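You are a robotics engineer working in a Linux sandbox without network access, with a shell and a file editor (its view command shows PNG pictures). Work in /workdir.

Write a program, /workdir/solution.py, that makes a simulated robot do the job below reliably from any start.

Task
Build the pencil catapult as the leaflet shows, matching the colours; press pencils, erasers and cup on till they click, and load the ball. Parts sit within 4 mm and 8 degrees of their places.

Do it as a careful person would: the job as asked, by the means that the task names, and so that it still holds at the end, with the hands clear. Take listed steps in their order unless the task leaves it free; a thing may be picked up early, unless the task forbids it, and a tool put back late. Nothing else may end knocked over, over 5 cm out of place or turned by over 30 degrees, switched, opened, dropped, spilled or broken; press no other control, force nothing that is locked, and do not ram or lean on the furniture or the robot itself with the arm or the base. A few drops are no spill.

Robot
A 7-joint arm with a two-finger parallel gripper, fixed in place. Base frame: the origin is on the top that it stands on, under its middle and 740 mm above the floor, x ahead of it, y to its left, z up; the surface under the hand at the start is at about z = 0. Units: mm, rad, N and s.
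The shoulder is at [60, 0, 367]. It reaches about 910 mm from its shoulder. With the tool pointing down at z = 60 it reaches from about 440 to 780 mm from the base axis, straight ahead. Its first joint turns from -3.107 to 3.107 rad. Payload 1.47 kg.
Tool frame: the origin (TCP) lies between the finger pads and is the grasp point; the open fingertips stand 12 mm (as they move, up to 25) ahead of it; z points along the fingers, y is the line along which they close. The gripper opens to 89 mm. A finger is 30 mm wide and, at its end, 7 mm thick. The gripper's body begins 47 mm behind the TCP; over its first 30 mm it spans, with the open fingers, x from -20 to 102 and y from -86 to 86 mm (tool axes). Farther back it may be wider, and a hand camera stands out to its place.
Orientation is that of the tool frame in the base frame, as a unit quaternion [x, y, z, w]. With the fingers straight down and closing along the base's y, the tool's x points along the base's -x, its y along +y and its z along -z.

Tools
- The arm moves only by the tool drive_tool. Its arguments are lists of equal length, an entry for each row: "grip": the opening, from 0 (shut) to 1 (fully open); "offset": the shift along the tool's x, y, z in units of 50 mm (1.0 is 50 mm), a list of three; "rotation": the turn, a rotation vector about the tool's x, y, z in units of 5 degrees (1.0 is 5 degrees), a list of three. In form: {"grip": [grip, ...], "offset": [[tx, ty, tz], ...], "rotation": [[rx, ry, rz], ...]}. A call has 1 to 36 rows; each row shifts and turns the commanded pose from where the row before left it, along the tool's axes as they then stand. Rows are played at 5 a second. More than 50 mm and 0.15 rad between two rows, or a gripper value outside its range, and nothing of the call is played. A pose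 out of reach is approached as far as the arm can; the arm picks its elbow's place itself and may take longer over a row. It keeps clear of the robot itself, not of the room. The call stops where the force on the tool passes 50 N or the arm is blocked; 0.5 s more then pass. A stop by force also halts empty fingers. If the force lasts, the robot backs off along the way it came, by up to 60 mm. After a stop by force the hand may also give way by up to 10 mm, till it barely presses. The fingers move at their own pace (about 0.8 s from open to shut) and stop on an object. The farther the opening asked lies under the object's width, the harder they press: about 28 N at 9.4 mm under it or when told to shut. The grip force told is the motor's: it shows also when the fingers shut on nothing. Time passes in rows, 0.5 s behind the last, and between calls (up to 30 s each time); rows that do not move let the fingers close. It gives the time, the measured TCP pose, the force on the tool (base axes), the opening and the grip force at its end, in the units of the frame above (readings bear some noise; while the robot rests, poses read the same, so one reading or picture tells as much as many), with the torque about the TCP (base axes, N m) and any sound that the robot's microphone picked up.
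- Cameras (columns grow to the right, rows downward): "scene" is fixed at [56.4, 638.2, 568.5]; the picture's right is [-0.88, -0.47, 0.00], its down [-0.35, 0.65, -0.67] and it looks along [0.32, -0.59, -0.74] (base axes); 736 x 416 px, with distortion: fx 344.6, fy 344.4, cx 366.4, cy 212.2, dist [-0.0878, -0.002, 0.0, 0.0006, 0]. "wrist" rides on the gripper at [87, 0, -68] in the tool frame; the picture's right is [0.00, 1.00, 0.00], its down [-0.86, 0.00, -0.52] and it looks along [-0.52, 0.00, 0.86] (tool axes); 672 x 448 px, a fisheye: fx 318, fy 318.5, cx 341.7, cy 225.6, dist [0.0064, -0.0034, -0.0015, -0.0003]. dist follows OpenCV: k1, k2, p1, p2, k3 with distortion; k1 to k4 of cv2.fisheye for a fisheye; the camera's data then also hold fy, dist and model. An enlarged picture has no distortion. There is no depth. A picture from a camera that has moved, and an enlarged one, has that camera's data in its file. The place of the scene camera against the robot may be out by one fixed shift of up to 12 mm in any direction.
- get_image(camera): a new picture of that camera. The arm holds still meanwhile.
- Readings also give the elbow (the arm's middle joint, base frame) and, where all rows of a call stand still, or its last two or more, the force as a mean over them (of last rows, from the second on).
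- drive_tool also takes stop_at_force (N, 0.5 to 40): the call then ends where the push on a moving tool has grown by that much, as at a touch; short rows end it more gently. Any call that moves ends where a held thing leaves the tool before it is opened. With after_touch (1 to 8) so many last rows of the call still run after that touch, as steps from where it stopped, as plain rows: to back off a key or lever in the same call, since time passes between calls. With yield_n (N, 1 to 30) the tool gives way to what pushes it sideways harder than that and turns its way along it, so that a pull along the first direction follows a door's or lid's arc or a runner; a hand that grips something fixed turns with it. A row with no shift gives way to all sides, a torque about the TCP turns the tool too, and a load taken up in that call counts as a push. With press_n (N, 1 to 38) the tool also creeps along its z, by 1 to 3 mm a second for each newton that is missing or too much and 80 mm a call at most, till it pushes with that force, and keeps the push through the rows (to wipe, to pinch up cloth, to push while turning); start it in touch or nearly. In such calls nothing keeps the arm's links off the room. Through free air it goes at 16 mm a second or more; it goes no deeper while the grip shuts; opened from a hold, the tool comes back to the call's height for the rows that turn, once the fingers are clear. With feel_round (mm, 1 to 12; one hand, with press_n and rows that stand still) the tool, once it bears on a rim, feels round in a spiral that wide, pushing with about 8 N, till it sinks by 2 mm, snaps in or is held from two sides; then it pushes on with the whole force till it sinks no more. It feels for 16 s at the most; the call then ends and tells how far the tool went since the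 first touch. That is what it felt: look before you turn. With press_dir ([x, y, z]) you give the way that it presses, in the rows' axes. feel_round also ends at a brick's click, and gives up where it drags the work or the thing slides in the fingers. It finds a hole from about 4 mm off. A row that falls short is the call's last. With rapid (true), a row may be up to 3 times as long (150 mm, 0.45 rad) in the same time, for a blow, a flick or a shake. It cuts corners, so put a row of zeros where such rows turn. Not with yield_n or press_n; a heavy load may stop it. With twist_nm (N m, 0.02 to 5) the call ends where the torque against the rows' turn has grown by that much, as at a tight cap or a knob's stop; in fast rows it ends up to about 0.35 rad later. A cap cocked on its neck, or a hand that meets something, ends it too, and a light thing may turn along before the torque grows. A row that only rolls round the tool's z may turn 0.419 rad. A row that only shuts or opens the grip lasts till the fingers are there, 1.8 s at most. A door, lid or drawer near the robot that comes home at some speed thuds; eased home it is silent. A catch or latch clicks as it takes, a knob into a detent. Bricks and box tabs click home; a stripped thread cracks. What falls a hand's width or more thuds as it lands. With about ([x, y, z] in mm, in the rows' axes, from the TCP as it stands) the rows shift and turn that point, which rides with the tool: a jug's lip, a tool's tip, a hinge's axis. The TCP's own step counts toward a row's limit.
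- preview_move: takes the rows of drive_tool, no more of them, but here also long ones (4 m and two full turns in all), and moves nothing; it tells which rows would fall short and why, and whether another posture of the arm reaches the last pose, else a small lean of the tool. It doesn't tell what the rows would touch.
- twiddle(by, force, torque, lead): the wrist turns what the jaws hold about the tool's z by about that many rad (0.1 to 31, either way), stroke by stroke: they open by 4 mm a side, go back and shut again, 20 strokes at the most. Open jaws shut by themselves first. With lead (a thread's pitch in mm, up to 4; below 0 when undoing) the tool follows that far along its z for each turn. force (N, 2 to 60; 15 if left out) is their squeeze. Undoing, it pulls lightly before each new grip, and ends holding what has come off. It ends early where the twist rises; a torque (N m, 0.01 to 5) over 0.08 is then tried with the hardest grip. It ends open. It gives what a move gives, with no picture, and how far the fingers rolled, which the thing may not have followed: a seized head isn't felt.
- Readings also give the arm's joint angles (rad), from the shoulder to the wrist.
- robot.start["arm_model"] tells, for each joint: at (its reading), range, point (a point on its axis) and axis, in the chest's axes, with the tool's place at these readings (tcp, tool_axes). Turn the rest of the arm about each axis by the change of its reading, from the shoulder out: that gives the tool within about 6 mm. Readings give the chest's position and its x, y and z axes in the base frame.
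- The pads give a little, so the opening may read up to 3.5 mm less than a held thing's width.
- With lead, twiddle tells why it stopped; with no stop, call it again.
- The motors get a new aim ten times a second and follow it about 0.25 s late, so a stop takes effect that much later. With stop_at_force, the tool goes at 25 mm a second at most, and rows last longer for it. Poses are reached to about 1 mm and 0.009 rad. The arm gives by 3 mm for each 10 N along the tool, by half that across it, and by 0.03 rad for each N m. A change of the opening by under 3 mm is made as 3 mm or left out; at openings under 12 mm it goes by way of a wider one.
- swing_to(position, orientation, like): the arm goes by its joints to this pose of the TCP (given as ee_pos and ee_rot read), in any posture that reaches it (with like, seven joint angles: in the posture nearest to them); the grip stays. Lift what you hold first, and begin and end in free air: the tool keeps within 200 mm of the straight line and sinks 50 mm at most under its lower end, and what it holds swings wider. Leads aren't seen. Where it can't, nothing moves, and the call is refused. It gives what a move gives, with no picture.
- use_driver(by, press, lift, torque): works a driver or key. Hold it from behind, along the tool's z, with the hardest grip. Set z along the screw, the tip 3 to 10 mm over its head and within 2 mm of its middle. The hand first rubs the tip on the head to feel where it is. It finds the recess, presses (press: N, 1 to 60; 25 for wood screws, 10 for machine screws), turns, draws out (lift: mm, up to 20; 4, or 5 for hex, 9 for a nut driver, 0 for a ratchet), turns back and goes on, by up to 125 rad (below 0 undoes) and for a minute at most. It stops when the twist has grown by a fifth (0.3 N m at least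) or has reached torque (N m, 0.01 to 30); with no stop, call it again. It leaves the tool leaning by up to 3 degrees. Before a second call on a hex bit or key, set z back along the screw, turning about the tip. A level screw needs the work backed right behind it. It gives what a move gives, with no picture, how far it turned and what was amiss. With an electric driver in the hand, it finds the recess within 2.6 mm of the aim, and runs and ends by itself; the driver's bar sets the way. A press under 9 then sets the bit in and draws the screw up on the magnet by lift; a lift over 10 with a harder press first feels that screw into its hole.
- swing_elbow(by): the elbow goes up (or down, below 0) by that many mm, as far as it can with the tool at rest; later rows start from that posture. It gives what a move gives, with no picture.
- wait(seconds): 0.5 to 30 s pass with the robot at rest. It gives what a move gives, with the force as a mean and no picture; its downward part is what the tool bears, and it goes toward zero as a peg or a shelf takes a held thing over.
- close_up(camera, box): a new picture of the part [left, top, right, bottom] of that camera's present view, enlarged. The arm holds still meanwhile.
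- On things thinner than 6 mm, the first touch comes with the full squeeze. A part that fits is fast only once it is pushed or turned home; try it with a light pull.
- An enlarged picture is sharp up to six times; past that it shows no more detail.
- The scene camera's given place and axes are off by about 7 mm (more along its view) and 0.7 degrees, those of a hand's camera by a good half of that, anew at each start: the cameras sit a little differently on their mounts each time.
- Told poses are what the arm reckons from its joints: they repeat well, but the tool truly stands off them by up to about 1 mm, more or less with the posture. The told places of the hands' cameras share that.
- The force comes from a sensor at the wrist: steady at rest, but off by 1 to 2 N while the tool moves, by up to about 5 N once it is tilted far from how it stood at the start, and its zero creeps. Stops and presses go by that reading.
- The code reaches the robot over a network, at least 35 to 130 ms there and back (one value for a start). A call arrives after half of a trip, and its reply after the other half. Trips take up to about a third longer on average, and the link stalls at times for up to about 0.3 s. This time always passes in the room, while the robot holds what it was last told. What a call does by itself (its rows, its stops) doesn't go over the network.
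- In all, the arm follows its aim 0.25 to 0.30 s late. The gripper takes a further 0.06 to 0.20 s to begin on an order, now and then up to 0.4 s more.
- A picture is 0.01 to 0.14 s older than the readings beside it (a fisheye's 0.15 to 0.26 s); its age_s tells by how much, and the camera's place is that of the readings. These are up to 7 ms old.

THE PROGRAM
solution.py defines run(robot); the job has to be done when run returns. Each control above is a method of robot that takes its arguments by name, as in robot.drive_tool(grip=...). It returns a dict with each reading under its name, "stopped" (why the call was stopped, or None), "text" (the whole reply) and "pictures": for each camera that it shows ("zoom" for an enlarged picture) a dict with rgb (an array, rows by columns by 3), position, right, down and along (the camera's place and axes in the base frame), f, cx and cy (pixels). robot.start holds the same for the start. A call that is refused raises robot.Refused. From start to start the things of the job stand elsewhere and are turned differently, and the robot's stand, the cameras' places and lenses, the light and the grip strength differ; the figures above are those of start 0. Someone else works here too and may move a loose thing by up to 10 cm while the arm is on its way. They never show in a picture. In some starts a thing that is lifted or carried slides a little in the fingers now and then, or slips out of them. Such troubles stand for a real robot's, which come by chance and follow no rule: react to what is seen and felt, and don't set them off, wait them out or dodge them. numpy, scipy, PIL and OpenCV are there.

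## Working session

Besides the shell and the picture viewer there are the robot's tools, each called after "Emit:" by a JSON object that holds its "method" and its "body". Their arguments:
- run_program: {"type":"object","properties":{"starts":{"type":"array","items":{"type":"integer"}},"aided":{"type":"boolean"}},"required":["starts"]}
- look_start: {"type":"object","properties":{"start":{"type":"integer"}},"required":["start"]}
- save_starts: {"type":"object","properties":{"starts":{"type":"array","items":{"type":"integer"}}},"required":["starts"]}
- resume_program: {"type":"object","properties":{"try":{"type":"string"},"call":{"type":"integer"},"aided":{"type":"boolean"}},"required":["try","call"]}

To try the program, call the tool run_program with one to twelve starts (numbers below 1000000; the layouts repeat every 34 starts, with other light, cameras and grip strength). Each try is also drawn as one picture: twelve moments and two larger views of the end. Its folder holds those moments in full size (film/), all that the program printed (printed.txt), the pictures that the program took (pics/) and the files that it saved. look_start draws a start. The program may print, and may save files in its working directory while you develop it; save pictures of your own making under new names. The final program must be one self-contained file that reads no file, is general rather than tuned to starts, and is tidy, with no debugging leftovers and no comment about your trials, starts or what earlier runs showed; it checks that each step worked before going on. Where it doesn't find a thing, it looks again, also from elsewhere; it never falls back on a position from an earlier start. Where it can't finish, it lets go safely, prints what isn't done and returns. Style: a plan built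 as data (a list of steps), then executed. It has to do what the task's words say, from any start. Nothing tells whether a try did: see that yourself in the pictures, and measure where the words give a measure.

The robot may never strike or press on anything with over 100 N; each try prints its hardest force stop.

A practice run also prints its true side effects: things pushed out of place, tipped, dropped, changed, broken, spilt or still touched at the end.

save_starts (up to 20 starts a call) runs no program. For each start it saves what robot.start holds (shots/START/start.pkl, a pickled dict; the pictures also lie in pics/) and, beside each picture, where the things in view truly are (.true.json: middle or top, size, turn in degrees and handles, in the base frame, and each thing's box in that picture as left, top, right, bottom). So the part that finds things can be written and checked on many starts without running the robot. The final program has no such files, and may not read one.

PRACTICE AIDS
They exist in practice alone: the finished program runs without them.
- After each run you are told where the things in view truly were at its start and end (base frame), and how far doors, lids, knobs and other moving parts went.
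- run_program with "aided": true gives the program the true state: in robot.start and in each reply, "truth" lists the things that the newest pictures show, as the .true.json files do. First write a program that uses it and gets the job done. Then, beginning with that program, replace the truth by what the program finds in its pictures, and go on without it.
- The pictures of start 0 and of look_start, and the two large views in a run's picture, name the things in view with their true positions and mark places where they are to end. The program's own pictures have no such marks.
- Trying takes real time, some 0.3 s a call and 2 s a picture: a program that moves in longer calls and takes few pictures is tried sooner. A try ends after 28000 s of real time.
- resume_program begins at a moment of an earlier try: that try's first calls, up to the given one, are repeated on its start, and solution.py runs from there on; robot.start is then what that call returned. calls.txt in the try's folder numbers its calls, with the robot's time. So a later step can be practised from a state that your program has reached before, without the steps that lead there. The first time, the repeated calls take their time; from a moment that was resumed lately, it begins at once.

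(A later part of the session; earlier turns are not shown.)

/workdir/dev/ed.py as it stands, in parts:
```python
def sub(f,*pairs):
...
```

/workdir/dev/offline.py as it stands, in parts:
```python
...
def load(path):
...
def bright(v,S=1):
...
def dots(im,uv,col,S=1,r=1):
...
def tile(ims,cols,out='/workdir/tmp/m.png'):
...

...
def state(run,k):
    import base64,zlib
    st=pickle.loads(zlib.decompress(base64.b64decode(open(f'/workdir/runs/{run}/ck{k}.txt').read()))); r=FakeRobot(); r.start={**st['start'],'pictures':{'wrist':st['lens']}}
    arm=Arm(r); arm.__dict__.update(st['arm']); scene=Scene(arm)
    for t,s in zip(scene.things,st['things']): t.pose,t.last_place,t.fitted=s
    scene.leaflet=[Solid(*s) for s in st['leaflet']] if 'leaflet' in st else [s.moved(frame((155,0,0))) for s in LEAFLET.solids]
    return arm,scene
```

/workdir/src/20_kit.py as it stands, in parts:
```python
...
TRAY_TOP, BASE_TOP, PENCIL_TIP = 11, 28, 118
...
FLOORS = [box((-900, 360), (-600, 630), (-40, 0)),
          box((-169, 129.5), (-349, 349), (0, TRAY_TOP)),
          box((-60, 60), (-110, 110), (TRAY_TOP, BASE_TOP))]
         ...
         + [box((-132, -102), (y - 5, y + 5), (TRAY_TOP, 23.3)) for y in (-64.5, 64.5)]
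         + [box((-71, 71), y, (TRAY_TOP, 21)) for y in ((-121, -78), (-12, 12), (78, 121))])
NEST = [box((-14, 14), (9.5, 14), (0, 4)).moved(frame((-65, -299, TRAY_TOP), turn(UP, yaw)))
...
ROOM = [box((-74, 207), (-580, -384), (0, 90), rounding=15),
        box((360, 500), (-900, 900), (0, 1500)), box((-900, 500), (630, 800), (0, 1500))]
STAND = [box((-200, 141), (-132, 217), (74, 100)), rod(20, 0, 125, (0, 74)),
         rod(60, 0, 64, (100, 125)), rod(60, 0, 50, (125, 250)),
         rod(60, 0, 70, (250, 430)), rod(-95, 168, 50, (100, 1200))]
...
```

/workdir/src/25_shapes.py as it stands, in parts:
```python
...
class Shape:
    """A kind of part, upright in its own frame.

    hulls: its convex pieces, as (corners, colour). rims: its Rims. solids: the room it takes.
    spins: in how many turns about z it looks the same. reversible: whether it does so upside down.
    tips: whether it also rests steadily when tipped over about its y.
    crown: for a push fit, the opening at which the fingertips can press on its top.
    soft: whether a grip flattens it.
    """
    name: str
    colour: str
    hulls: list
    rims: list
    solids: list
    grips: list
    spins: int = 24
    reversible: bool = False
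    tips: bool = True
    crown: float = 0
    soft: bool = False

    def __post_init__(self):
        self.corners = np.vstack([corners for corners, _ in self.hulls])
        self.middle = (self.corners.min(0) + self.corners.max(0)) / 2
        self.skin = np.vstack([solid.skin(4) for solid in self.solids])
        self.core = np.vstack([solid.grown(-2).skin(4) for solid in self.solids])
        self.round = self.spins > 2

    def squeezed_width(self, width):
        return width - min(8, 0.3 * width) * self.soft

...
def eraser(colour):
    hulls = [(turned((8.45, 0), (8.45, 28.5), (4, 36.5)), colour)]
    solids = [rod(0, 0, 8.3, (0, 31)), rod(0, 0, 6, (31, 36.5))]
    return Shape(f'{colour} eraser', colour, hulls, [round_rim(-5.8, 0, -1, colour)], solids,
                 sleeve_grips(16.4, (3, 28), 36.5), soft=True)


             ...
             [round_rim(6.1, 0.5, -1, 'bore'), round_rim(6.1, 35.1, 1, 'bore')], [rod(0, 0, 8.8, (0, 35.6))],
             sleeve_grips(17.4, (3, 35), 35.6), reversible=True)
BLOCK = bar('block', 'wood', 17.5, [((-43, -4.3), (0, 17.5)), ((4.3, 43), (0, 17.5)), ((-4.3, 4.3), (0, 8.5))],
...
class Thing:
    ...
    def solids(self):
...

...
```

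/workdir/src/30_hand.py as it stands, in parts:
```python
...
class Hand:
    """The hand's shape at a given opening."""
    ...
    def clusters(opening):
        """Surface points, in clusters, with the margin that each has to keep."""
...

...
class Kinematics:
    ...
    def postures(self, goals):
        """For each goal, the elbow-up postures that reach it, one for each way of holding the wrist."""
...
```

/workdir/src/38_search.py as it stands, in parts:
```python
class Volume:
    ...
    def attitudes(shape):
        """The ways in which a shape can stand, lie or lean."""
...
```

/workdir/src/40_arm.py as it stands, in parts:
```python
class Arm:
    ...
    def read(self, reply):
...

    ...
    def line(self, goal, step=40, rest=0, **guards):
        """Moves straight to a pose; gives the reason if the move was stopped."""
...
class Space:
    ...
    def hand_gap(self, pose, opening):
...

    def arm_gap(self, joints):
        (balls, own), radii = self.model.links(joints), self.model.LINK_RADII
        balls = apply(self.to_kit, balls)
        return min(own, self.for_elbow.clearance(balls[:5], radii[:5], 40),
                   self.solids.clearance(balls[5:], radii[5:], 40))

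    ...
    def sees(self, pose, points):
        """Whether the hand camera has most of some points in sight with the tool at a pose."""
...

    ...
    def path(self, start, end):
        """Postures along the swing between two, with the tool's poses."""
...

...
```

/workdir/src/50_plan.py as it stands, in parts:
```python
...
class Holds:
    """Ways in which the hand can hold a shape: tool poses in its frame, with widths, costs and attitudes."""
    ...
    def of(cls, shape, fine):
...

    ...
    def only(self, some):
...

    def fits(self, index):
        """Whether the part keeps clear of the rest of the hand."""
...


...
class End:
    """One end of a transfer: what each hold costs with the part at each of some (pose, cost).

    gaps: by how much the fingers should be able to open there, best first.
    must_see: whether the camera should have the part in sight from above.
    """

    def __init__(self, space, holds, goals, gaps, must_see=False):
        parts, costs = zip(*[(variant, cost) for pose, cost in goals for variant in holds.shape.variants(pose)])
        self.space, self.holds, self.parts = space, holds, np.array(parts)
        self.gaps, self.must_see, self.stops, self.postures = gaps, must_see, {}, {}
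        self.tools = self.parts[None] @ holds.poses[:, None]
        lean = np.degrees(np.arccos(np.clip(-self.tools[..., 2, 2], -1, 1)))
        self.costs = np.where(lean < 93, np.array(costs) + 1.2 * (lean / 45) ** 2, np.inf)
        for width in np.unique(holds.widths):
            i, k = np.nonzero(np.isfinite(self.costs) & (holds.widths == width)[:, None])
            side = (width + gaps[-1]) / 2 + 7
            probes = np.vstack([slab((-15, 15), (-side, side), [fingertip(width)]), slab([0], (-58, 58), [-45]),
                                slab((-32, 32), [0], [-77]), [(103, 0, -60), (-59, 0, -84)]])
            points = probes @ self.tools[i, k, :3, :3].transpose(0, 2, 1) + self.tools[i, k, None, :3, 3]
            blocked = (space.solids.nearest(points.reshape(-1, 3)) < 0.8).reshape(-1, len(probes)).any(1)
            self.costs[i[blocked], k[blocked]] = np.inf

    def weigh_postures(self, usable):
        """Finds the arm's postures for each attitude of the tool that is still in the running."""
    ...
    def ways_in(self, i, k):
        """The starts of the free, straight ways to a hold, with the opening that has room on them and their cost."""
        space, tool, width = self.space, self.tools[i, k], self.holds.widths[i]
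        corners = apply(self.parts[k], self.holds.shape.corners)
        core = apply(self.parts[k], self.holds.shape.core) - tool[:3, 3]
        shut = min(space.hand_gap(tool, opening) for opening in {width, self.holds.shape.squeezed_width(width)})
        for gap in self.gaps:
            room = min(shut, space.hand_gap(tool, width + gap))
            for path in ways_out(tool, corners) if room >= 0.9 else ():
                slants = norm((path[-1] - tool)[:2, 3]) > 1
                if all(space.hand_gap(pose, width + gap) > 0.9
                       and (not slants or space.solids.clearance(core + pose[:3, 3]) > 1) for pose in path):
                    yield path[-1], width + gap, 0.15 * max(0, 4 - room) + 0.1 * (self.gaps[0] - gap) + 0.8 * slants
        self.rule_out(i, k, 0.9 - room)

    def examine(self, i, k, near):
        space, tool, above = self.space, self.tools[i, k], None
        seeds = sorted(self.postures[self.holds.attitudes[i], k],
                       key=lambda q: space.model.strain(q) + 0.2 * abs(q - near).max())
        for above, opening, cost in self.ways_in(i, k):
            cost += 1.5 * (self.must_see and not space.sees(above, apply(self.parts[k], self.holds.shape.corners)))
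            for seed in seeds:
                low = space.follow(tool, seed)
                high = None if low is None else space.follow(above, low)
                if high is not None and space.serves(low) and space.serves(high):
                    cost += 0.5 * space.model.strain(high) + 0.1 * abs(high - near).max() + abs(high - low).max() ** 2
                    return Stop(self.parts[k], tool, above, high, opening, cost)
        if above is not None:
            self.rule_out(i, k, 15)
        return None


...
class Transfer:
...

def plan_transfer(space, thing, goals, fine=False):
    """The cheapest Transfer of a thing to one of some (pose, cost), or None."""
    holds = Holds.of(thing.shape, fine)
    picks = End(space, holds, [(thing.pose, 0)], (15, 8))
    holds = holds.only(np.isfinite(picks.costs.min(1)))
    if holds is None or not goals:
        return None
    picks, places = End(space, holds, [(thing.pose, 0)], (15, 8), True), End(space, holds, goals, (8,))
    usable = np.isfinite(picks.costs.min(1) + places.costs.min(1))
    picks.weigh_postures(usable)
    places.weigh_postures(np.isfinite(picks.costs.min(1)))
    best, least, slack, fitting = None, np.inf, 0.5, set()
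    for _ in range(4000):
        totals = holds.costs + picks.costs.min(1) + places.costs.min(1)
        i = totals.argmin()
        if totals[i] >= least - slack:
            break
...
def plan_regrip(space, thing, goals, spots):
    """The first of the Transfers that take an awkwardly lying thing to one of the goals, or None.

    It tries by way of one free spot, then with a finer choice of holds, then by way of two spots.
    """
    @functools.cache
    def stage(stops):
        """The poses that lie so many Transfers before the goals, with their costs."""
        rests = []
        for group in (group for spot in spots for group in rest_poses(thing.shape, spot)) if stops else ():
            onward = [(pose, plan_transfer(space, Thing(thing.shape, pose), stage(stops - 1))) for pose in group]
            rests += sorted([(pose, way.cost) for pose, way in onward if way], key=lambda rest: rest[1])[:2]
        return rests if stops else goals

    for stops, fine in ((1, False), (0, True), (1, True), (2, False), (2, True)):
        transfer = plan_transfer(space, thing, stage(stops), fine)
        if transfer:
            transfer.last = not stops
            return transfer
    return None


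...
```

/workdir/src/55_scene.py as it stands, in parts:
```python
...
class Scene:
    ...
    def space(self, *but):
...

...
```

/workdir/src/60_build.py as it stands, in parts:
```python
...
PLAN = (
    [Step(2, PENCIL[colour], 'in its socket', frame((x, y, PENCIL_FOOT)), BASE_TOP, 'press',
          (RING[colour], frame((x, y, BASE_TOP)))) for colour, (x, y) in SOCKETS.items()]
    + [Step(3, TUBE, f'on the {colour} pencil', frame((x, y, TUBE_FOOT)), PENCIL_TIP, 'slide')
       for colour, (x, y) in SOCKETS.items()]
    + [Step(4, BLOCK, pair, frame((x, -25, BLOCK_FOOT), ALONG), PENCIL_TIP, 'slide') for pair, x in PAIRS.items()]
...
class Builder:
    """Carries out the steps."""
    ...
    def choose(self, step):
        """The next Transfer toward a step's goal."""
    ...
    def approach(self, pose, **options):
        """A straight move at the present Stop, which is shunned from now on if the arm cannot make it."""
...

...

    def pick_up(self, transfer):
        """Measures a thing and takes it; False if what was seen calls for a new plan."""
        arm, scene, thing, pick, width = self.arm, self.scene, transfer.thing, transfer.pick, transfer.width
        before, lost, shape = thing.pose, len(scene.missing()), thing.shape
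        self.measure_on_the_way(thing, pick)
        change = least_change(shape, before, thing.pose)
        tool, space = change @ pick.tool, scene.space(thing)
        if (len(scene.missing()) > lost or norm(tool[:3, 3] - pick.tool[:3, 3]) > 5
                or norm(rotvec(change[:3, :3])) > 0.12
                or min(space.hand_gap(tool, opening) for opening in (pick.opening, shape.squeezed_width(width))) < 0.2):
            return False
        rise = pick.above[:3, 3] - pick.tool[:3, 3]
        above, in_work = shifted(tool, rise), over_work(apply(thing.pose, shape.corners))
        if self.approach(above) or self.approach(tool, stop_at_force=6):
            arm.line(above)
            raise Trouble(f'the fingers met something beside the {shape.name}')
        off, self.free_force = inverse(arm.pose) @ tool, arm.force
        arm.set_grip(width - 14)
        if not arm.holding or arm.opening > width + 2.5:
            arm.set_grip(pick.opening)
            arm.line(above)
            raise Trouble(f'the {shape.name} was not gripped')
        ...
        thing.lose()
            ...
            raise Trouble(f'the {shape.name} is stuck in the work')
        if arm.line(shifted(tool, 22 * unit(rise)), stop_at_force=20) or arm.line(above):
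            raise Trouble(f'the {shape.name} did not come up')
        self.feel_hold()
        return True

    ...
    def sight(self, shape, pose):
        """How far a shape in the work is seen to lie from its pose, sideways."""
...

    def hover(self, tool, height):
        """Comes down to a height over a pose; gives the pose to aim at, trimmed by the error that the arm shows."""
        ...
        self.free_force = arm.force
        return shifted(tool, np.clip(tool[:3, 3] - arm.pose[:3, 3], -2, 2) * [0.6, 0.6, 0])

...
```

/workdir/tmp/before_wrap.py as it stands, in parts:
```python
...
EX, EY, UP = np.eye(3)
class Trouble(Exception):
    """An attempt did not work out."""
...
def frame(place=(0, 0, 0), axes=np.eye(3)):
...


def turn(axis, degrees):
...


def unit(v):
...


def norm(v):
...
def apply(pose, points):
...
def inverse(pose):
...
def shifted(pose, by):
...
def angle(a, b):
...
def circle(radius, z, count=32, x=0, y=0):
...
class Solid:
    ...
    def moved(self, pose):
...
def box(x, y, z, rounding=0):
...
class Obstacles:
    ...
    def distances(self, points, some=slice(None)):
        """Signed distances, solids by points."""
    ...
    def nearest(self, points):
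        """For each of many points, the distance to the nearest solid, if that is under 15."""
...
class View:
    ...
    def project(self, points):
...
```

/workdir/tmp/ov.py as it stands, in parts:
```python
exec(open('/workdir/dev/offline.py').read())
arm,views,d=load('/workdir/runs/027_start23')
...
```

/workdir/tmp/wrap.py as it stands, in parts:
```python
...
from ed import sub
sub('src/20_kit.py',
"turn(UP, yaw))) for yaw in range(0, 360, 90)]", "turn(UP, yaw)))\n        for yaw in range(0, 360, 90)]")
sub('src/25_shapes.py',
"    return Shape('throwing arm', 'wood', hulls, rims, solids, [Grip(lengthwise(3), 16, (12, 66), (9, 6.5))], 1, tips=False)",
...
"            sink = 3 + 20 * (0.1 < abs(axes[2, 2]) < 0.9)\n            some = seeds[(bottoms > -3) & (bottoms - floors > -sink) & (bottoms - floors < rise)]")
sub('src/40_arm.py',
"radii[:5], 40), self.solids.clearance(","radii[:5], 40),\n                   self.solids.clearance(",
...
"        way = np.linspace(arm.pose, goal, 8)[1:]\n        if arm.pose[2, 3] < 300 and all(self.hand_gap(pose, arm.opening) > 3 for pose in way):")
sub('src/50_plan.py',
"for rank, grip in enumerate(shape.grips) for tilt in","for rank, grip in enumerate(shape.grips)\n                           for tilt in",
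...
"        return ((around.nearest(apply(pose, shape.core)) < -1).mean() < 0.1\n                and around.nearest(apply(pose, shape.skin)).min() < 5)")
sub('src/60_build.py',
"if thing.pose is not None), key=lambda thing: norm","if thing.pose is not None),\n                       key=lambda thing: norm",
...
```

```bash
cd /workdir && cat > tmp/e1.py <<'E'
import sys; sys.path.insert(0,'/workdir/dev')
from ed import sub
sub('src/20_kit.py',
"[box((-71, 71), y, (TRAY_TOP, 21)) for y in ((-121, -78), (-12, 12), (78, 121))])",
"[box((-71.5, 71.5), y, (TRAY_TOP, 21)) for y in ((-121.5, -78), (-12, 12), (78, 121.5))])")
sub('src/25_shapes.py',
"    soft: whether a grip flattens it.\n","    soft: whether a grip flattens it. slews: whether fingers that close on it askew turn it into line.\n",
"    soft: bool = False\n","    soft: bool = False\n    slews: bool = False\n",
"36.5), soft=True)","36.5), soft=True, slews=True)",
"35.6), reversible=True)","35.6), reversible=True, slews=True)")
sub('src/40_arm.py',
"""    def arm_gap(self, joints):""",
'''    def side_gap(self, pose, opening):
        """The hand's gap to what is beside it rather than under it."""
        return self.hand_gap(shifted(pose, 2.5 * UP), opening)

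    def arm_gap(self, joints):''')
sub('src/50_plan.py',
"    must_see: whether the camera should have the part in sight from above.\n",
"    thing: what is picked up there. The open fingers have to pass it, and the camera should have it in sight.\n",
"gaps, must_see=False):","gaps, thing=None):",
"self.gaps, self.must_see, self.stops, self.postures = gaps, must_see, {}, {}","self.gaps, self.thing, self.stops, self.postures = gaps, thing, {}, {}",
"""        for gap in self.gaps:
            room = min(shut, space.hand_gap(tool, width + gap))
""","""        if self.thing:
            planned, lying = (abs(apply(inverse(tool) @ pose, self.holds.shape.corners)[:, 1]).max()
                              for pose in (self.parts[k], self.thing.pose))
            width += round(2 * max(0, lying - planned))
        for gap in self.gaps:
            room = min(shut, space.hand_gap(tool, width + gap))
""",
"""                    yield path[-1], width + gap, 0.15 * max(0, 4 - room) + 0.1 * (self.gaps[0] - gap) + 0.8 * slants
""","""                    cost = 0.15 * max(0, 4 - room) + 0.1 * (self.gaps[0] - gap) + 0.8 * slants
                    if self.thing:
                        cost += 1.2 * max(0, 2.6 - space.side_gap(tool, width + gap))
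                        cost += 1.5 * (not space.sees(path[-1], corners))
                    yield path[-1], width + gap, cost
""",
"            cost += 1.5 * (self.must_see and not space.sees(above, apply(self.parts[k], self.holds.shape.corners)))\n","",
'''def plan_transfer(space, thing, goals, fine=False):
    """The cheapest Transfer of a thing to one of some (pose, cost), or None."""
    holds = Holds.of(thing.shape, fine)
    picks = End(space, holds, [(thing.pose, 0)], (15, 8))
    holds = holds.only(np.isfinite(picks.costs.min(1)))
    if holds is None or not goals:
        return None
    picks, places = End(space, holds, [(thing.pose, 0)], (15, 8), True), End(space, holds, goals, (8,))
''','''def slewed(space, thing):
    """The (pose, cost) into which closing fingers can turn a lying thing."""
    turns = [(frame(thing.place, turn(UP, yaw)) @ shifted(thing.pose, -thing.place), abs(yaw) / 15)
             for yaw in (20, -20, 35, -35, 50, -50) if thing.shape.slews and abs(thing.pose[2, 2]) < 0.8]
    return [(pose, cost) for pose, cost in turns if space.solids.nearest(apply(pose, thing.shape.core)).min() > 0]


def plan_transfer(space, thing, goals, fine=False, askew=False):
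    """The cheapest Transfer of a thing to one of some (pose, cost), or None."""
    holds, starts = Holds.of(thing.shape, fine), slewed(space, thing) if askew else [(thing.pose, 0)]
    if not starts or not goals:
        return None
    if askew:
        holds = holds.only(holds.widths == thing.shape.grips[0].width)
    holds = holds.only(np.isfinite(End(space, holds, starts, (15, 8)).costs.min(1)))
    if holds is None:
        return None
    picks, places = End(space, holds, starts, (15, 8), thing), End(space, holds, goals, (8,))
''',
"    It tries by way of one free spot, then with a finer choice of holds, then by way of two spots.",
"    It tries by way of one free spot, then with a finer choice of holds, then askew, then by way of two spots.",
"""    for stops, fine in ((1, False), (0, True), (1, True), (2, False), (2, True)):
        transfer = plan_transfer(space, thing, stage(stops), fine)
""","""    fine, askew = dict(fine=True), dict(askew=True)
    for stops, options in ((1, {}), (0, fine), (1, fine), (1, askew), (1, fine | askew), (2, {}), (2, fine)):
        transfer = plan_transfer(space, thing, stage(stops), **options)
""")
sub('src/60_build.py',
"""    def pick_up(self, transfer):""",
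'''    def reach_in(self, tool, rise, opening, space):
        """Brings the open fingers round a thing, slowly and off centre where room is short; False if they are stopped."""
        tight = space.side_gap(tool, opening) < 3
        if tight:
            tool = max((tool @ frame((0, y, 0)) for y in (0, 1, -1, 2, -2)),
                       key=lambda pose: min(space.side_gap(pose, opening), 3 - 0.3 * norm((pose - tool)[:3, 3])))
        if self.approach(shifted(tool, rise)):
            return False
        if tight:
            near = shifted(tool, 18 * unit(rise))
            if self.approach(near, rest=2, stop_at_force=6):
                return False
            tool = shifted(tool, self.trim(near))
        return not self.approach(tool, step=2.5 if tight else 40, stop_at_force=6)

    def pick_up(self, transfer):''',
"        if self.approach(above) or self.approach(tool, stop_at_force=6):\n","        if not self.reach_in(tool, rise, pick.opening, space):\n",
"""    def hover(self, tool, height):""",
'''    def trim(self, pose):
        """The level shift that makes up for most of the error with which the arm has reached a pose."""
        return np.clip(pose[:3, 3] - self.arm.pose[:3, 3], -2, 2) * [0.6, 0.6, 0]

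    def hover(self, tool, height):''',
"        return shifted(tool, np.clip(tool[:3, 3] - arm.pose[:3, 3], -2, 2) * [0.6, 0.6, 0])","        return shifted(tool, self.trim(tool))",
"""        if arm.line(shifted(tool, 22 * unit(rise)), stop_at_force=20) or arm.line(above):
            raise Trouble(f'the {shape.name} did not come up')
""","""        stopped = arm.line(shifted(tool, 22 * unit(rise)), stop_at_force=20) or arm.line(above)
        if stopped:
            raise Trouble(f'the {shape.name} did not come up: {stopped}')
""")
E
python3 tmp/e1.py && export OMP_NUM_THREADS=1 && cat > tmp/d22.py <<'E'
exec(open('/workdir/dev/offline.py').read())
import time
for spec in sys.argv[1:]:
    run,k=spec.split(':'); k=int(k)
    arm,scene=state(run,k); step=PLAN[k]; scene.find=scene.inspect=lambda t: None; arm.shunned=[]; arm.joints=np.array([1,0.3,0,2.2,0,0.8,0.]); arm.load=None
    b=Builder(arm,scene); t=time.time()
    try:
        p=b.choose(step); th=p.thing
        print(spec,th.shape.name,th.place,th.pose[:3,2],'as',p.pick.part[:3,2],'last',p.last,f'c={p.cost:.1f} op',p.pick.opening,'z',p.pick.tool[:3,2],'y',p.pick.tool[:3,1],p.pick.tool[:3,3],'side',round(scene.space(th).side_gap(p.pick.tool,p.pick.opening),1),f'{time.time()-t:.0f}s',flush=True)
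    except Trouble as e: print(spec,e,f'{time.time()-t:.0f}s',flush=True)
E
python3 tmp/d22.py 027_start22:16 027_start20:7 027_start23:8 027_start28:9 & python3 tmp/d22.py 027_start21:7 025_start39:13 025_start12:16 027_start28:8; wait
```

```text
027_start21:7 tube [153.72 321.63   8.59] [-1.    0.03  0.  ] as [-0.95 -0.32  0.  ] last False c=11.8 op 43.4 z [ 0.67  0.22 -0.71] y [ 0.32 -0.95  0.  ] [147.39 319.51  30.23] side 5.1 31s
025_start39:13 blue eraser [ -56.93 -135.21   19.1 ] [-0.86  0.51  0.  ] as [-0.86  0.51  0.  ] last False c=12.7 op 51.5 z [ 0.07  0.11 -0.99] y [ 0.86 -0.51 -0.  ] [ -65.45 -149.73   39.96] side 2.8 54s
027_start22:16 no hold serves for the red eraser 90s
025_start12:16 red eraser [-127.76 -270.89   19.12] [-0.56 -0.83  0.  ] as [-0.56 -0.83  0.  ] last False c=15.4 op 44.5 z [-0.66  0.44 -0.61] y [ 0.56  0.83 -0.  ] [-120.68 -275.59   41.16] side 1.1 40s
027_start28:8 block [   3.   -185.99   19.73] [-0. -0.  1.] as [-0. -0.  1.] last True c=1.7 op 37.0 z [-0.06  0.25 -0.97] y [-0.97 -0.24 -0.  ] [   4.25 -191.36   42.1 ] side 6.2 0s
027_start20:7 tube [ 150.4  -339.13    8.61] [-0.97  0.22  0.  ] as [-0.8 -0.6  0. ] last False c=11.3 op 46.4 z [-0.4  -0.3  -0.87] y [ 0.6 -0.8 -0. ] [ 158.42 -333.07   31.01] side 2.9 35s
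027_start23:8 block [  46.85 -138.8    19.71] [-0.  0.  1.] as [-0.  0.  1.] last True c=5.8 op 37.0 z [-0.26  0.01 -0.97] y [ 0.04  1.   -0.  ] [  69.06 -139.63   48.1 ] side 3.5 1s
027_start28:9 block [ 82.49 140.55  19.73] [ 0. -0.  1.] as [ 0. -0.  1.] last True c=3.9 op 30.0 z [ 0.26  0.04 -0.97] y [-0.16  0.99  0.  ] [ 80.28 140.17  45.11] side 1.6 0s
```

```bash
cd /workdir && cat > tmp/ov.py <<'E'
exec(open('/workdir/dev/offline.py').read())
arm,views,d=load('/workdir/runs/'+sys.argv[1])
ims=[]
for n in map(int,sys.argv[2].split(',')):
    v=views[n]; im=bright(v); S=640/v.rgb.shape[1]; im=cv2.resize(im,None,fx=S,fy=S)
    for s in [x.moved(inverse(arm.kit)) for x in STAND[:3]]+ROOM[:1]+FLOORS[1:2]:
        h=s.half; r=max(s.rounding,1e-3)
        pts=[]
        for q,(a,b) in enumerate(((1,1),(-1,1),(-1,-1),(1,-1))):
            t=np.radians(np.linspace(90*q,90*q+90,20)); pts+=list(np.c_[a*(h[0]-r)+r*np.cos(t),b*(h[1]-r)+r*np.sin(t)])
        pts.append(pts[0]); pts=np.vstack([np.linspace(a,b,int(norm(a-b)/5)+1) for a,b in zip(pts,pts[1:])])
        for z,col in ((h[2],(0,0,255)),(-h[2],(0,255,0))):
            p=apply(s.pose,np.c_[pts,np.full(len(pts),z)]); p=p[apply(inverse(v.pose),p)[:,2]>10]
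            if len(p): dots(im,v.project(p),col,S,0.8)
    cv2.putText(im,str(n),(4,16),0,0.5,(255,0,255),1)
    ims.append(im)
tile(ims,2)
E
python3 tmp/ov.py 027_start22 109,110,111,6
```

```text
(no output)
```

View /workdir/tmp/m.png

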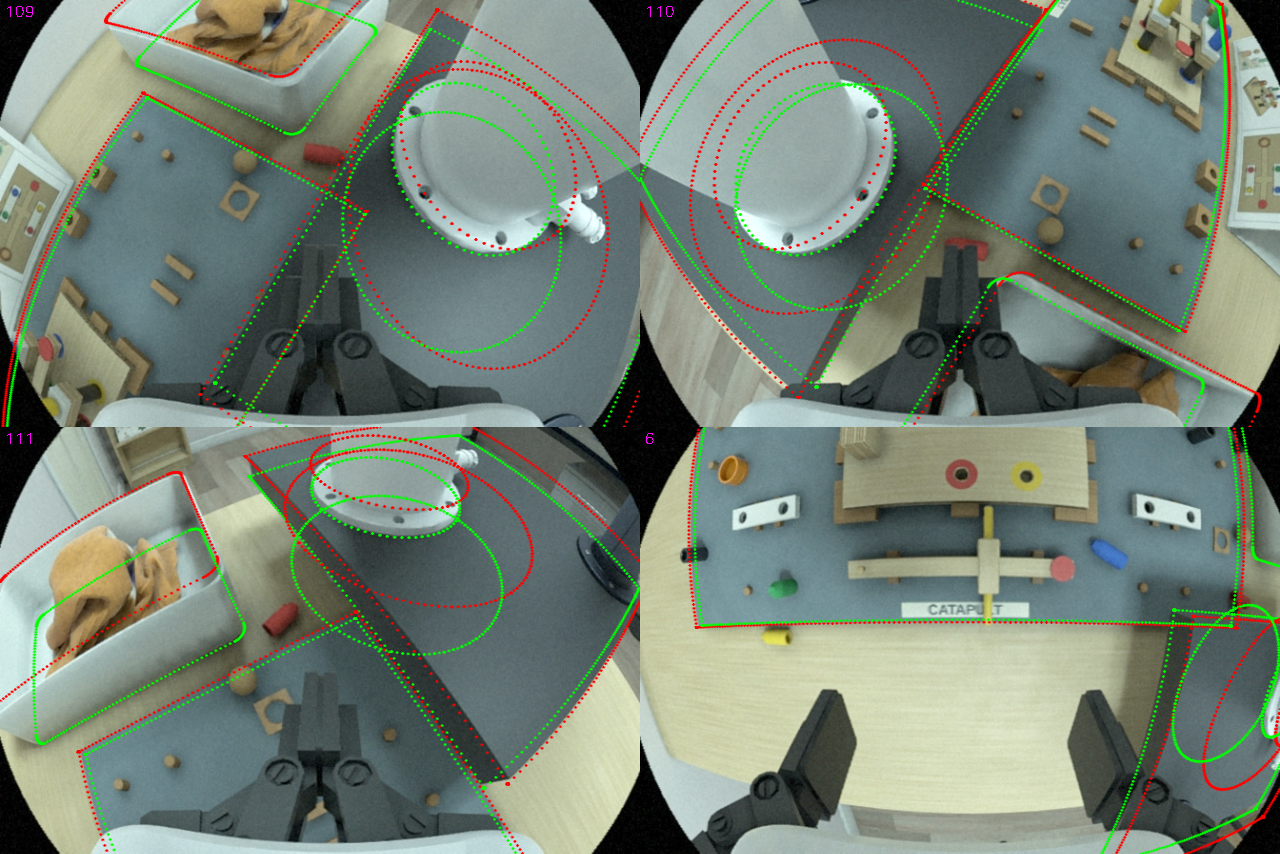

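```bash
cd /workdir && cat > tmp/low.py <<'E'
exec(open('/workdir/dev/offline.py').read())
out=[]
for run in sorted(glob.glob('/workdir/runs/02[3457]_start*/rec.pkl')):
    d=pickle.load(open(run,'rb'))
    for n,v in enumerate(d['views']):
        p=v['picture']
        if p.get('model')=='fisheye':
            e=np.array(p['position']); t=np.array([60,0,10.]); a=angle(t-e,p['along'])
            el=np.degrees(np.arctan2(e[2]-74,max(e[0]-141,-132-e[1],1)))
            if a<50 and norm(t-e)<480: out.append((el,run.split('/')[-2],n,e.round(),round(a)))
for o in sorted(out,key=lambda o:o[0])[:14]: print(o)
E
python3 tmp/low.py
```

```text
(np.float64(5.631339465367452), '023_start5', 37, array([506.,  -5., 110.]), 18)
(np.float64(5.667167278225259), '025_start38', 37, array([507.,  -3., 110.]), 20)
(np.float64(6.019462272251537), '024_start45', 37, array([512.,  23., 113.]), 25)
(np.float64(6.411561638634571), '023_start2', 122, array([405., -11., 104.]), 14)
(np.float64(6.682195321605093), '025_start36', 108, array([406., -11., 105.]), 14)
(np.float64(7.095091675693221), '025_start19', 38, array([424., -64., 109.]), 13)
(np.float64(7.661095358268245), '024_start37', 44, array([ 406., -124.,  110.]), 15)
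(np.float64(7.677776649929152), '023_start3', 37, array([ 407., -122.,  110.]), 14)
(np.float64(8.083279335829982), '023_start3', 81, array([347.,  78., 103.]), 17)
(np.float64(8.166802609699445), '023_start10', 42, array([381.,  56., 108.]), 13)
(np.float64(8.318198973102774), '025_start44', 43, array([380.,  69., 109.]), 12)
(np.float64(8.398353837173788), '025_start12', 125, array([344., 129., 104.]), 13)
(np.float64(8.412732024273012), '024_start46', 125, array([345., 131., 104.]), 13)
(np.float64(8.579485463440955), '024_start42', 47, array([371., 132., 109.]), 22)
```

```bash
cd /workdir && cat > tmp/ov2.py <<'E'
exec(open('/workdir/dev/offline.py').read())
ims=[]
for a in sys.argv[1:]:
    run,n=a.split(':'); n=int(n); arm,views,d=load('/workdir/runs/'+run); v=views[n]
    c=v.project(apply(inverse(arm.kit),[60,0,40])); half=130; S=640/(2*half); M=np.array([[S,0,320-c[0]*S],[0,S,213-c[1]*S]])
    im=(255*np.clip(v.raw['rgb'][:,:,::-1]/200.,0,1)**0.5).astype(np.uint8); im=cv2.warpAffine(im,M,(640,426),flags=cv2.INTER_CUBIC)
    for p,col in ((circle(125,0,120,20,0),(0,255,0)),(circle(100,0,120,0,0),(0,0,255))):
        dots(im,v.project(apply(inverse(arm.kit),p))*S+M[:,2],col,1,1)
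    cv2.putText(im,a,(4,16),0,0.5,(255,0,255),1); ims.append(im)
tile(ims,2)
E
python3 tmp/ov2.py 023_start5:37 023_start2:122 024_start37:44 025_start12:125
```

```text
(no output)
```

View /workdir/tmp/m.png

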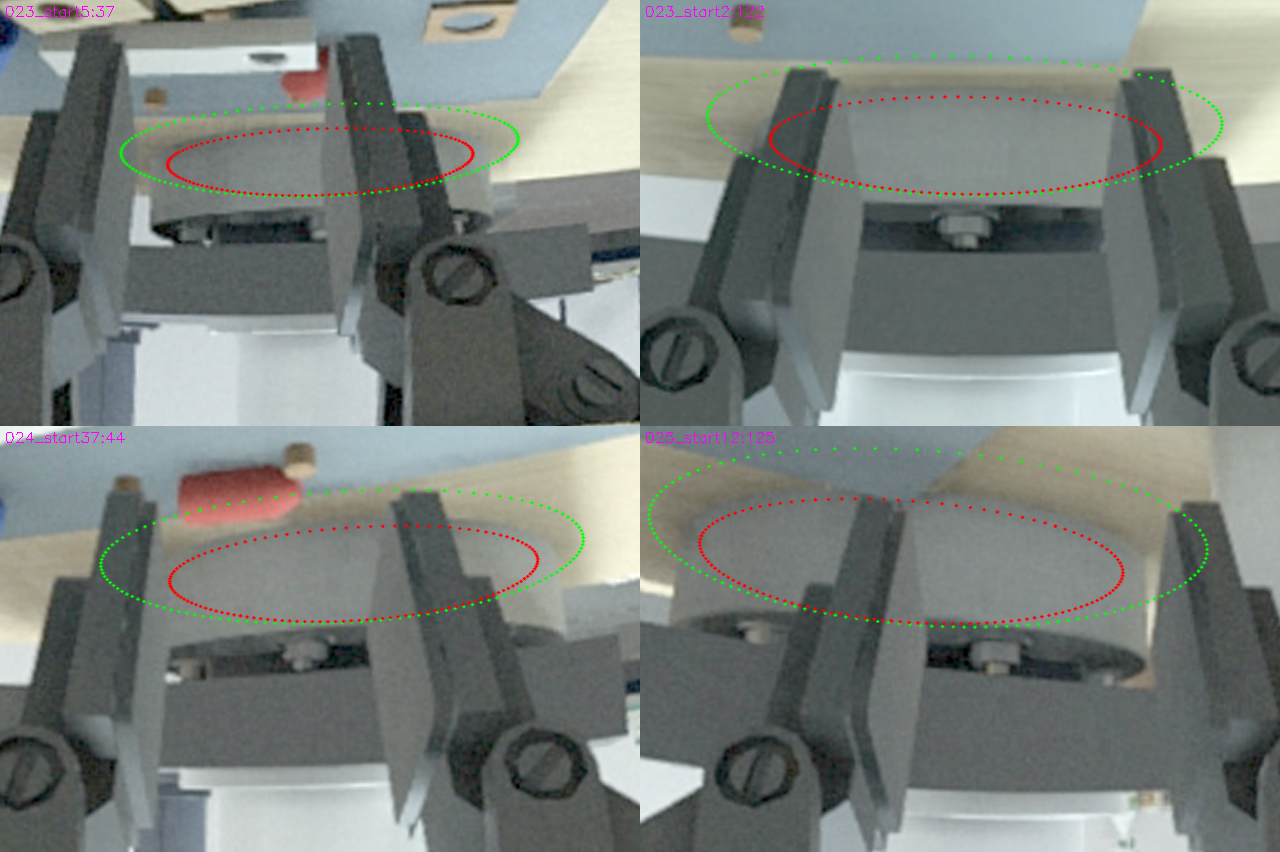

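```bash
cd /workdir && sed -i 's/rod(20, 0, 125, (0, 74))/rod(0, 0, 116, (0, 74))/' src/20_kit.py && export OMP_NUM_THREADS=1 && sed -i 's/circle(100,0,120,0,0)/circle(114,0,120,0,0)/' tmp/ov2.py && python3 tmp/ov2.py 023_start5:37 023_start2:122 024_start37:44 025_start12:125; python3 tmp/d22.py 027_start22:16 & python3 tmp/d22.py 025_start12:16; wait
```

```text
025_start12:16 red eraser [-127.76 -270.89   19.12] [-0.56 -0.83  0.  ] as [-0.56 -0.83  0.  ] last False c=15.4 op 44.5 z [-0.66  0.44 -0.61] y [ 0.56  0.83 -0.  ] [-120.68 -275.59   41.16] side 1.1 39s
027_start22:16 no hold serves for the red eraser 102s
```

View /workdir/tmp/m.png

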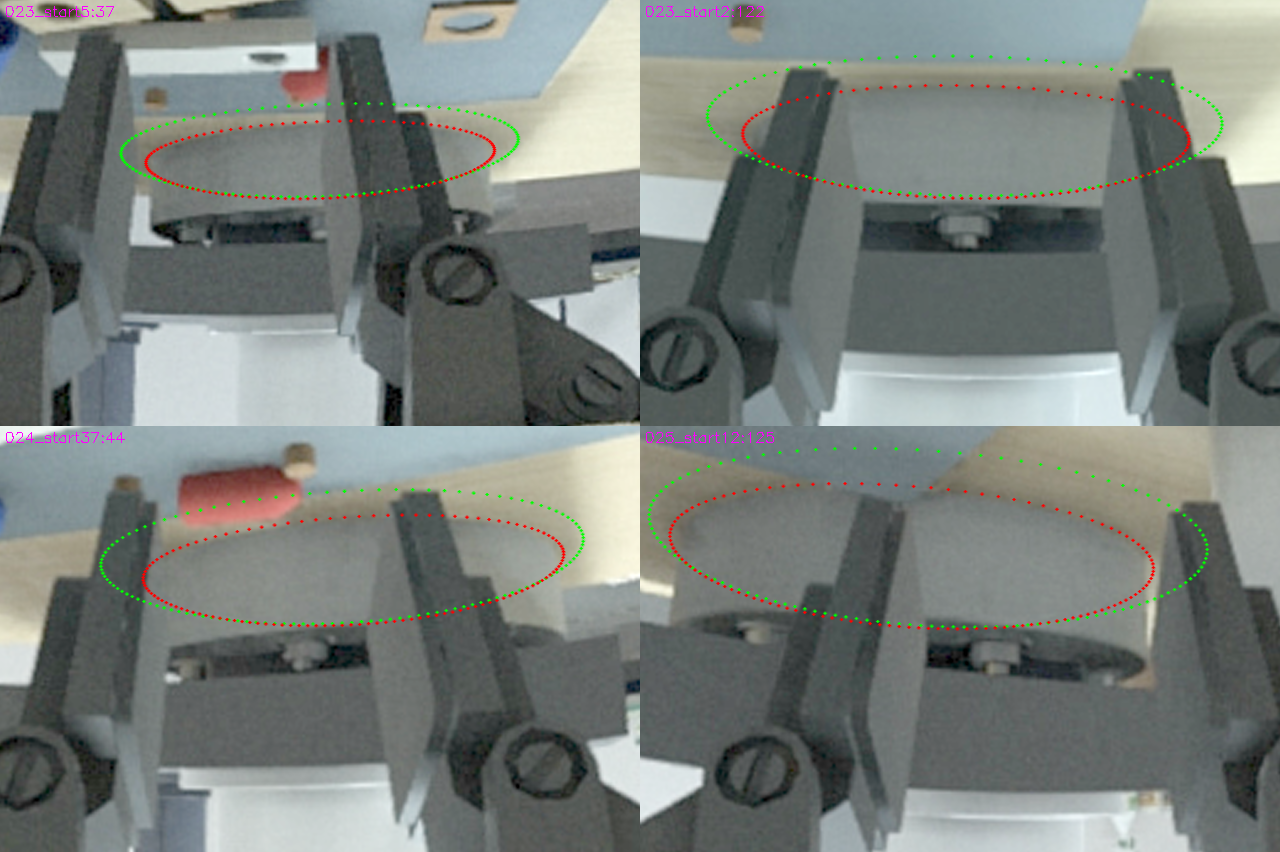

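```bash
cd /workdir && export OMP_NUM_THREADS=1 && cat > tmp/d22b.py <<'E'
exec(open('/workdir/dev/offline.py').read())
import time
arm,scene=state('027_start22',16); step=PLAN[16]; arm.shunned=[]
th=[t for t in scene.things if t.shape is step.shape][0]
space=scene.space(th); st=slewed(space,th); print([p[:3,2] for p,c in st])
names={id(s):k for k,s in enumerate(space.solids.solids)}
for fine in (False,True):
    holds=Holds.of(th.shape,fine); holds=holds.only(holds.widths<20)
    e=End(space,holds,st,(15,8),th)
    ok=np.isfinite(e.costs); print('probe ok',ok.sum(),sorted(set(holds.attitudes[ok.any(1)].tolist())))
    e.weigh_postures(ok.any(1)); ok=np.isfinite(e.costs); print('posture ok',ok.sum())
    res={}
    for i,k in zip(*np.nonzero(ok)):
        tool=e.tools[i,k]; w=holds.widths[i]
        g=min(space.hand_gap(tool,w+8+12),space.hand_gap(tool,th.shape.squeezed_width(w)))
        key=(float(holds.attitudes[i]),int(k))
        if g>res.get(key,(-99,))[0]: res[key]=(g,i)
    for key,(g,i) in sorted(res.items(),key=lambda x:-x[1][0])[:10]:
        k=key[1]; tool=e.tools[i,k]
        ways=list(e.ways_in(i,k)); 
        worst=[]
        for c,(pts,m) in enumerate(Hand.clusters(36)):
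            D=space.solids.distances(apply(tool,pts))-m; a,b=np.unravel_index(D.argmin(),D.shape); worst.append((round(float(D.min()),1),space.solids.solids[a].pose[:3,3].round().tolist()))
        print(key,round(g,1),tool[:3,3].round(),tool[:3,2],tool[:3,0],'fits',holds.fits(i),'ways',len(ways),[round(float(space.arm_gap(q)),1) for q in e.postures[key]], e.examine(i,k,arm.joints) is not None,min(worst))
E
python3 tmp/d22b.py
```

```text
[array([ 0.12, -0.99, -0.  ]), array([-0.55, -0.84, -0.  ]), array([ 0.37, -0.93, -0.  ]), array([-0.74, -0.67, -0.  ]), array([ 0.6, -0.8, -0. ]), array([-0.89, -0.45, -0.  ])]
probe ok 421 [-165, -135, -120, -105, -90, -75, -60, -45, -30, 15, 60, 75, 105, 120, 135, 150, 165]
posture ok 409
(150.0, 84) 3.7 [-116. -328.   41.] [-0.64 -0.58 -0.5 ] [-0.37 -0.34  0.86] fits True ways 2 [40.0, 40.0, 40.0, 40.0] True (4.0, [-20.0, 0.0, 6.0])
(150.0, 132) 2.5 [-113. -332.   41.] [-0.77 -0.39 -0.5 ] [-0.45 -0.23  0.86] fits True ways 0 [40.0, 40.0, 40.0, 40.0] False (2.5, [66.0, -482.0, 45.0])
(135.0, 132) 0.0 [-117. -334.   43.] [-0.63 -0.32 -0.71] [-0.63 -0.32  0.7 ] fits True ways 0 [40.0, 40.0, 40.0, 40.0] False (0.0, [66.0, -482.0, 45.0])
(-165.0, 95) -0.2 [-117. -333.   33.] [-0.76 -0.59 -0.25] [ 0.03  0.36 -0.93] fits True ways 0 [27.1, 27.1, 27.1] False (-23.9, [-270.0, 15.0, -20.0])
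(-165.0, 24) -0.3 [-131. -340.   36.] [-0.53 -0.81 -0.26] [ 0.14  0.22 -0.97] fits True ways 0 [-4.9, -4.9, -4.9, -46.6] False (-23.7, [-270.0, 15.0, -20.0])
(-120.0, 120) -0.3 [-120. -336.   42.] [-0.44 -0.22 -0.87] [ 0.77  0.39 -0.5 ] fits True ways 0 [40.0, 40.0, 40.0, 40.0] False (-0.3, [-313.0, -352.0, 87.0])
(120.0, 132) -0.3 [-120. -336.   42.] [-0.44 -0.22 -0.87] [-0.77 -0.39  0.5 ] fits True ways 0 [11.6, 40.0, 11.8, 12.6] False (-0.3, [-313.0, -352.0, 87.0])
(-165.0, 120) -0.3 [-116. -334.   36.] [-0.86 -0.44 -0.26] [ 0.23  0.12 -0.97] fits True ways 0 [27.1, 27.1, 27.1, 27.1] False (-23.7, [-270.0, 15.0, -20.0])
(150.0, 82) -0.4 [-115. -341.   38.] [-0.81 -0.39 -0.44] [-0.08 -0.66  0.75] fits True ways 0 [40.0, 40.0, 40.0, 40.0] False (-7.0, [-52.0, -333.0, 22.0])
(135.0, 83) -0.5 [-118. -338.   42.] [-0.65 -0.33 -0.69] [-0.41 -0.61  0.68] fits True ways 0 [40.0, 40.0, 40.0, 40.0] False (-0.5, [-313.0, -352.0, 87.0])
probe ok 2707 [-172.5, -165.0, -157.5, -135.0, -127.5, -120.0, -112.5, -105.0, -97.5, -90.0, -82.5, -75.0, -67.5, -60.0, -52.5, -45.0, -37.5, -30.0, -22.5, 7.5, 15.0, 52.5, 60.0, 67.5, 75.0, 97.5, 105.0, 112.5, 120.0, 127.5, 135.0, 142.5, 150.0, 157.5, 165.0]
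posture ok 2668
(150.0, 84) 3.7 [-116. -328.   41.] [-0.64 -0.58 -0.5 ] [-0.37 -0.34  0.86] fits True ways 2 [40.0, 40.0, 40.0, 40.0] True (4.0, [-20.0, 0.0, 6.0])
(150.0, 132) 2.5 [-113. -332.   41.] [-0.77 -0.39 -0.5 ] [-0.45 -0.23  0.86] fits True ways 0 [40.0, 40.0, 40.0, 40.0] False (2.5, [66.0, -482.0, 45.0])
(157.5, 84) 1.7 [-128. -338.   38.] [-0.69 -0.62 -0.39] [-0.29 -0.26  0.92] fits True ways 0 [40.0, 40.0, 40.0] False (1.7, [-52.0, -333.0, 22.0])
(157.5, 132) 1.4 [-118. -335.   39.] [-0.82 -0.42 -0.39] [-0.34 -0.17  0.92] fits True ways 0 [40.0, 40.0, 40.0, 40.0] False (1.4, [66.0, -482.0, 45.0])
(142.5, 132) 0.9 [-114. -332.   40.] [-0.71 -0.36 -0.61] [-0.55 -0.28  0.79] fits True ways 0 [40.0, 40.0, 40.0, 40.0] False (0.9, [66.0, -482.0, 45.0])
(142.5, 84) 0.6 [-117. -328.   40.] [-0.59 -0.53 -0.61] [-0.46 -0.41  0.79] fits True ways 0 [40.0, 40.0, 40.0, 40.0] False (0.6, [-313.0, -352.0, 87.0])
(142.5, 83) 0.6 [-117. -336.   41.] [-0.69 -0.41 -0.59] [-0.32 -0.56  0.76] fits True ways 0 [40.0, 40.0, 40.0, 40.0] False (1.0, [-20.0, 0.0, 6.0])
(135.0, 132) 0.0 [-117. -334.   43.] [-0.63 -0.32 -0.71] [-0.63 -0.32  0.7 ] fits True ways 0 [40.0, 40.0, 40.0, 40.0] False (0.0, [66.0, -482.0, 45.0])
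(-127.5, 120) -0.0 [-121. -336.   42.] [-0.54 -0.27 -0.8 ] [ 0.71  0.36 -0.61] fits True ways 0 [40.0, 40.0, 40.0, 40.0] False (-0.0, [66.0, -482.0, 45.0])
(127.5, 132) -0.0 [-121. -336.   42.] [-0.54 -0.27 -0.8 ] [-0.71 -0.36  0.61] fits True ways 0 [37.4, 40.0, 37.5, 40.0] False (-0.0, [66.0, -482.0, 45.0])
```

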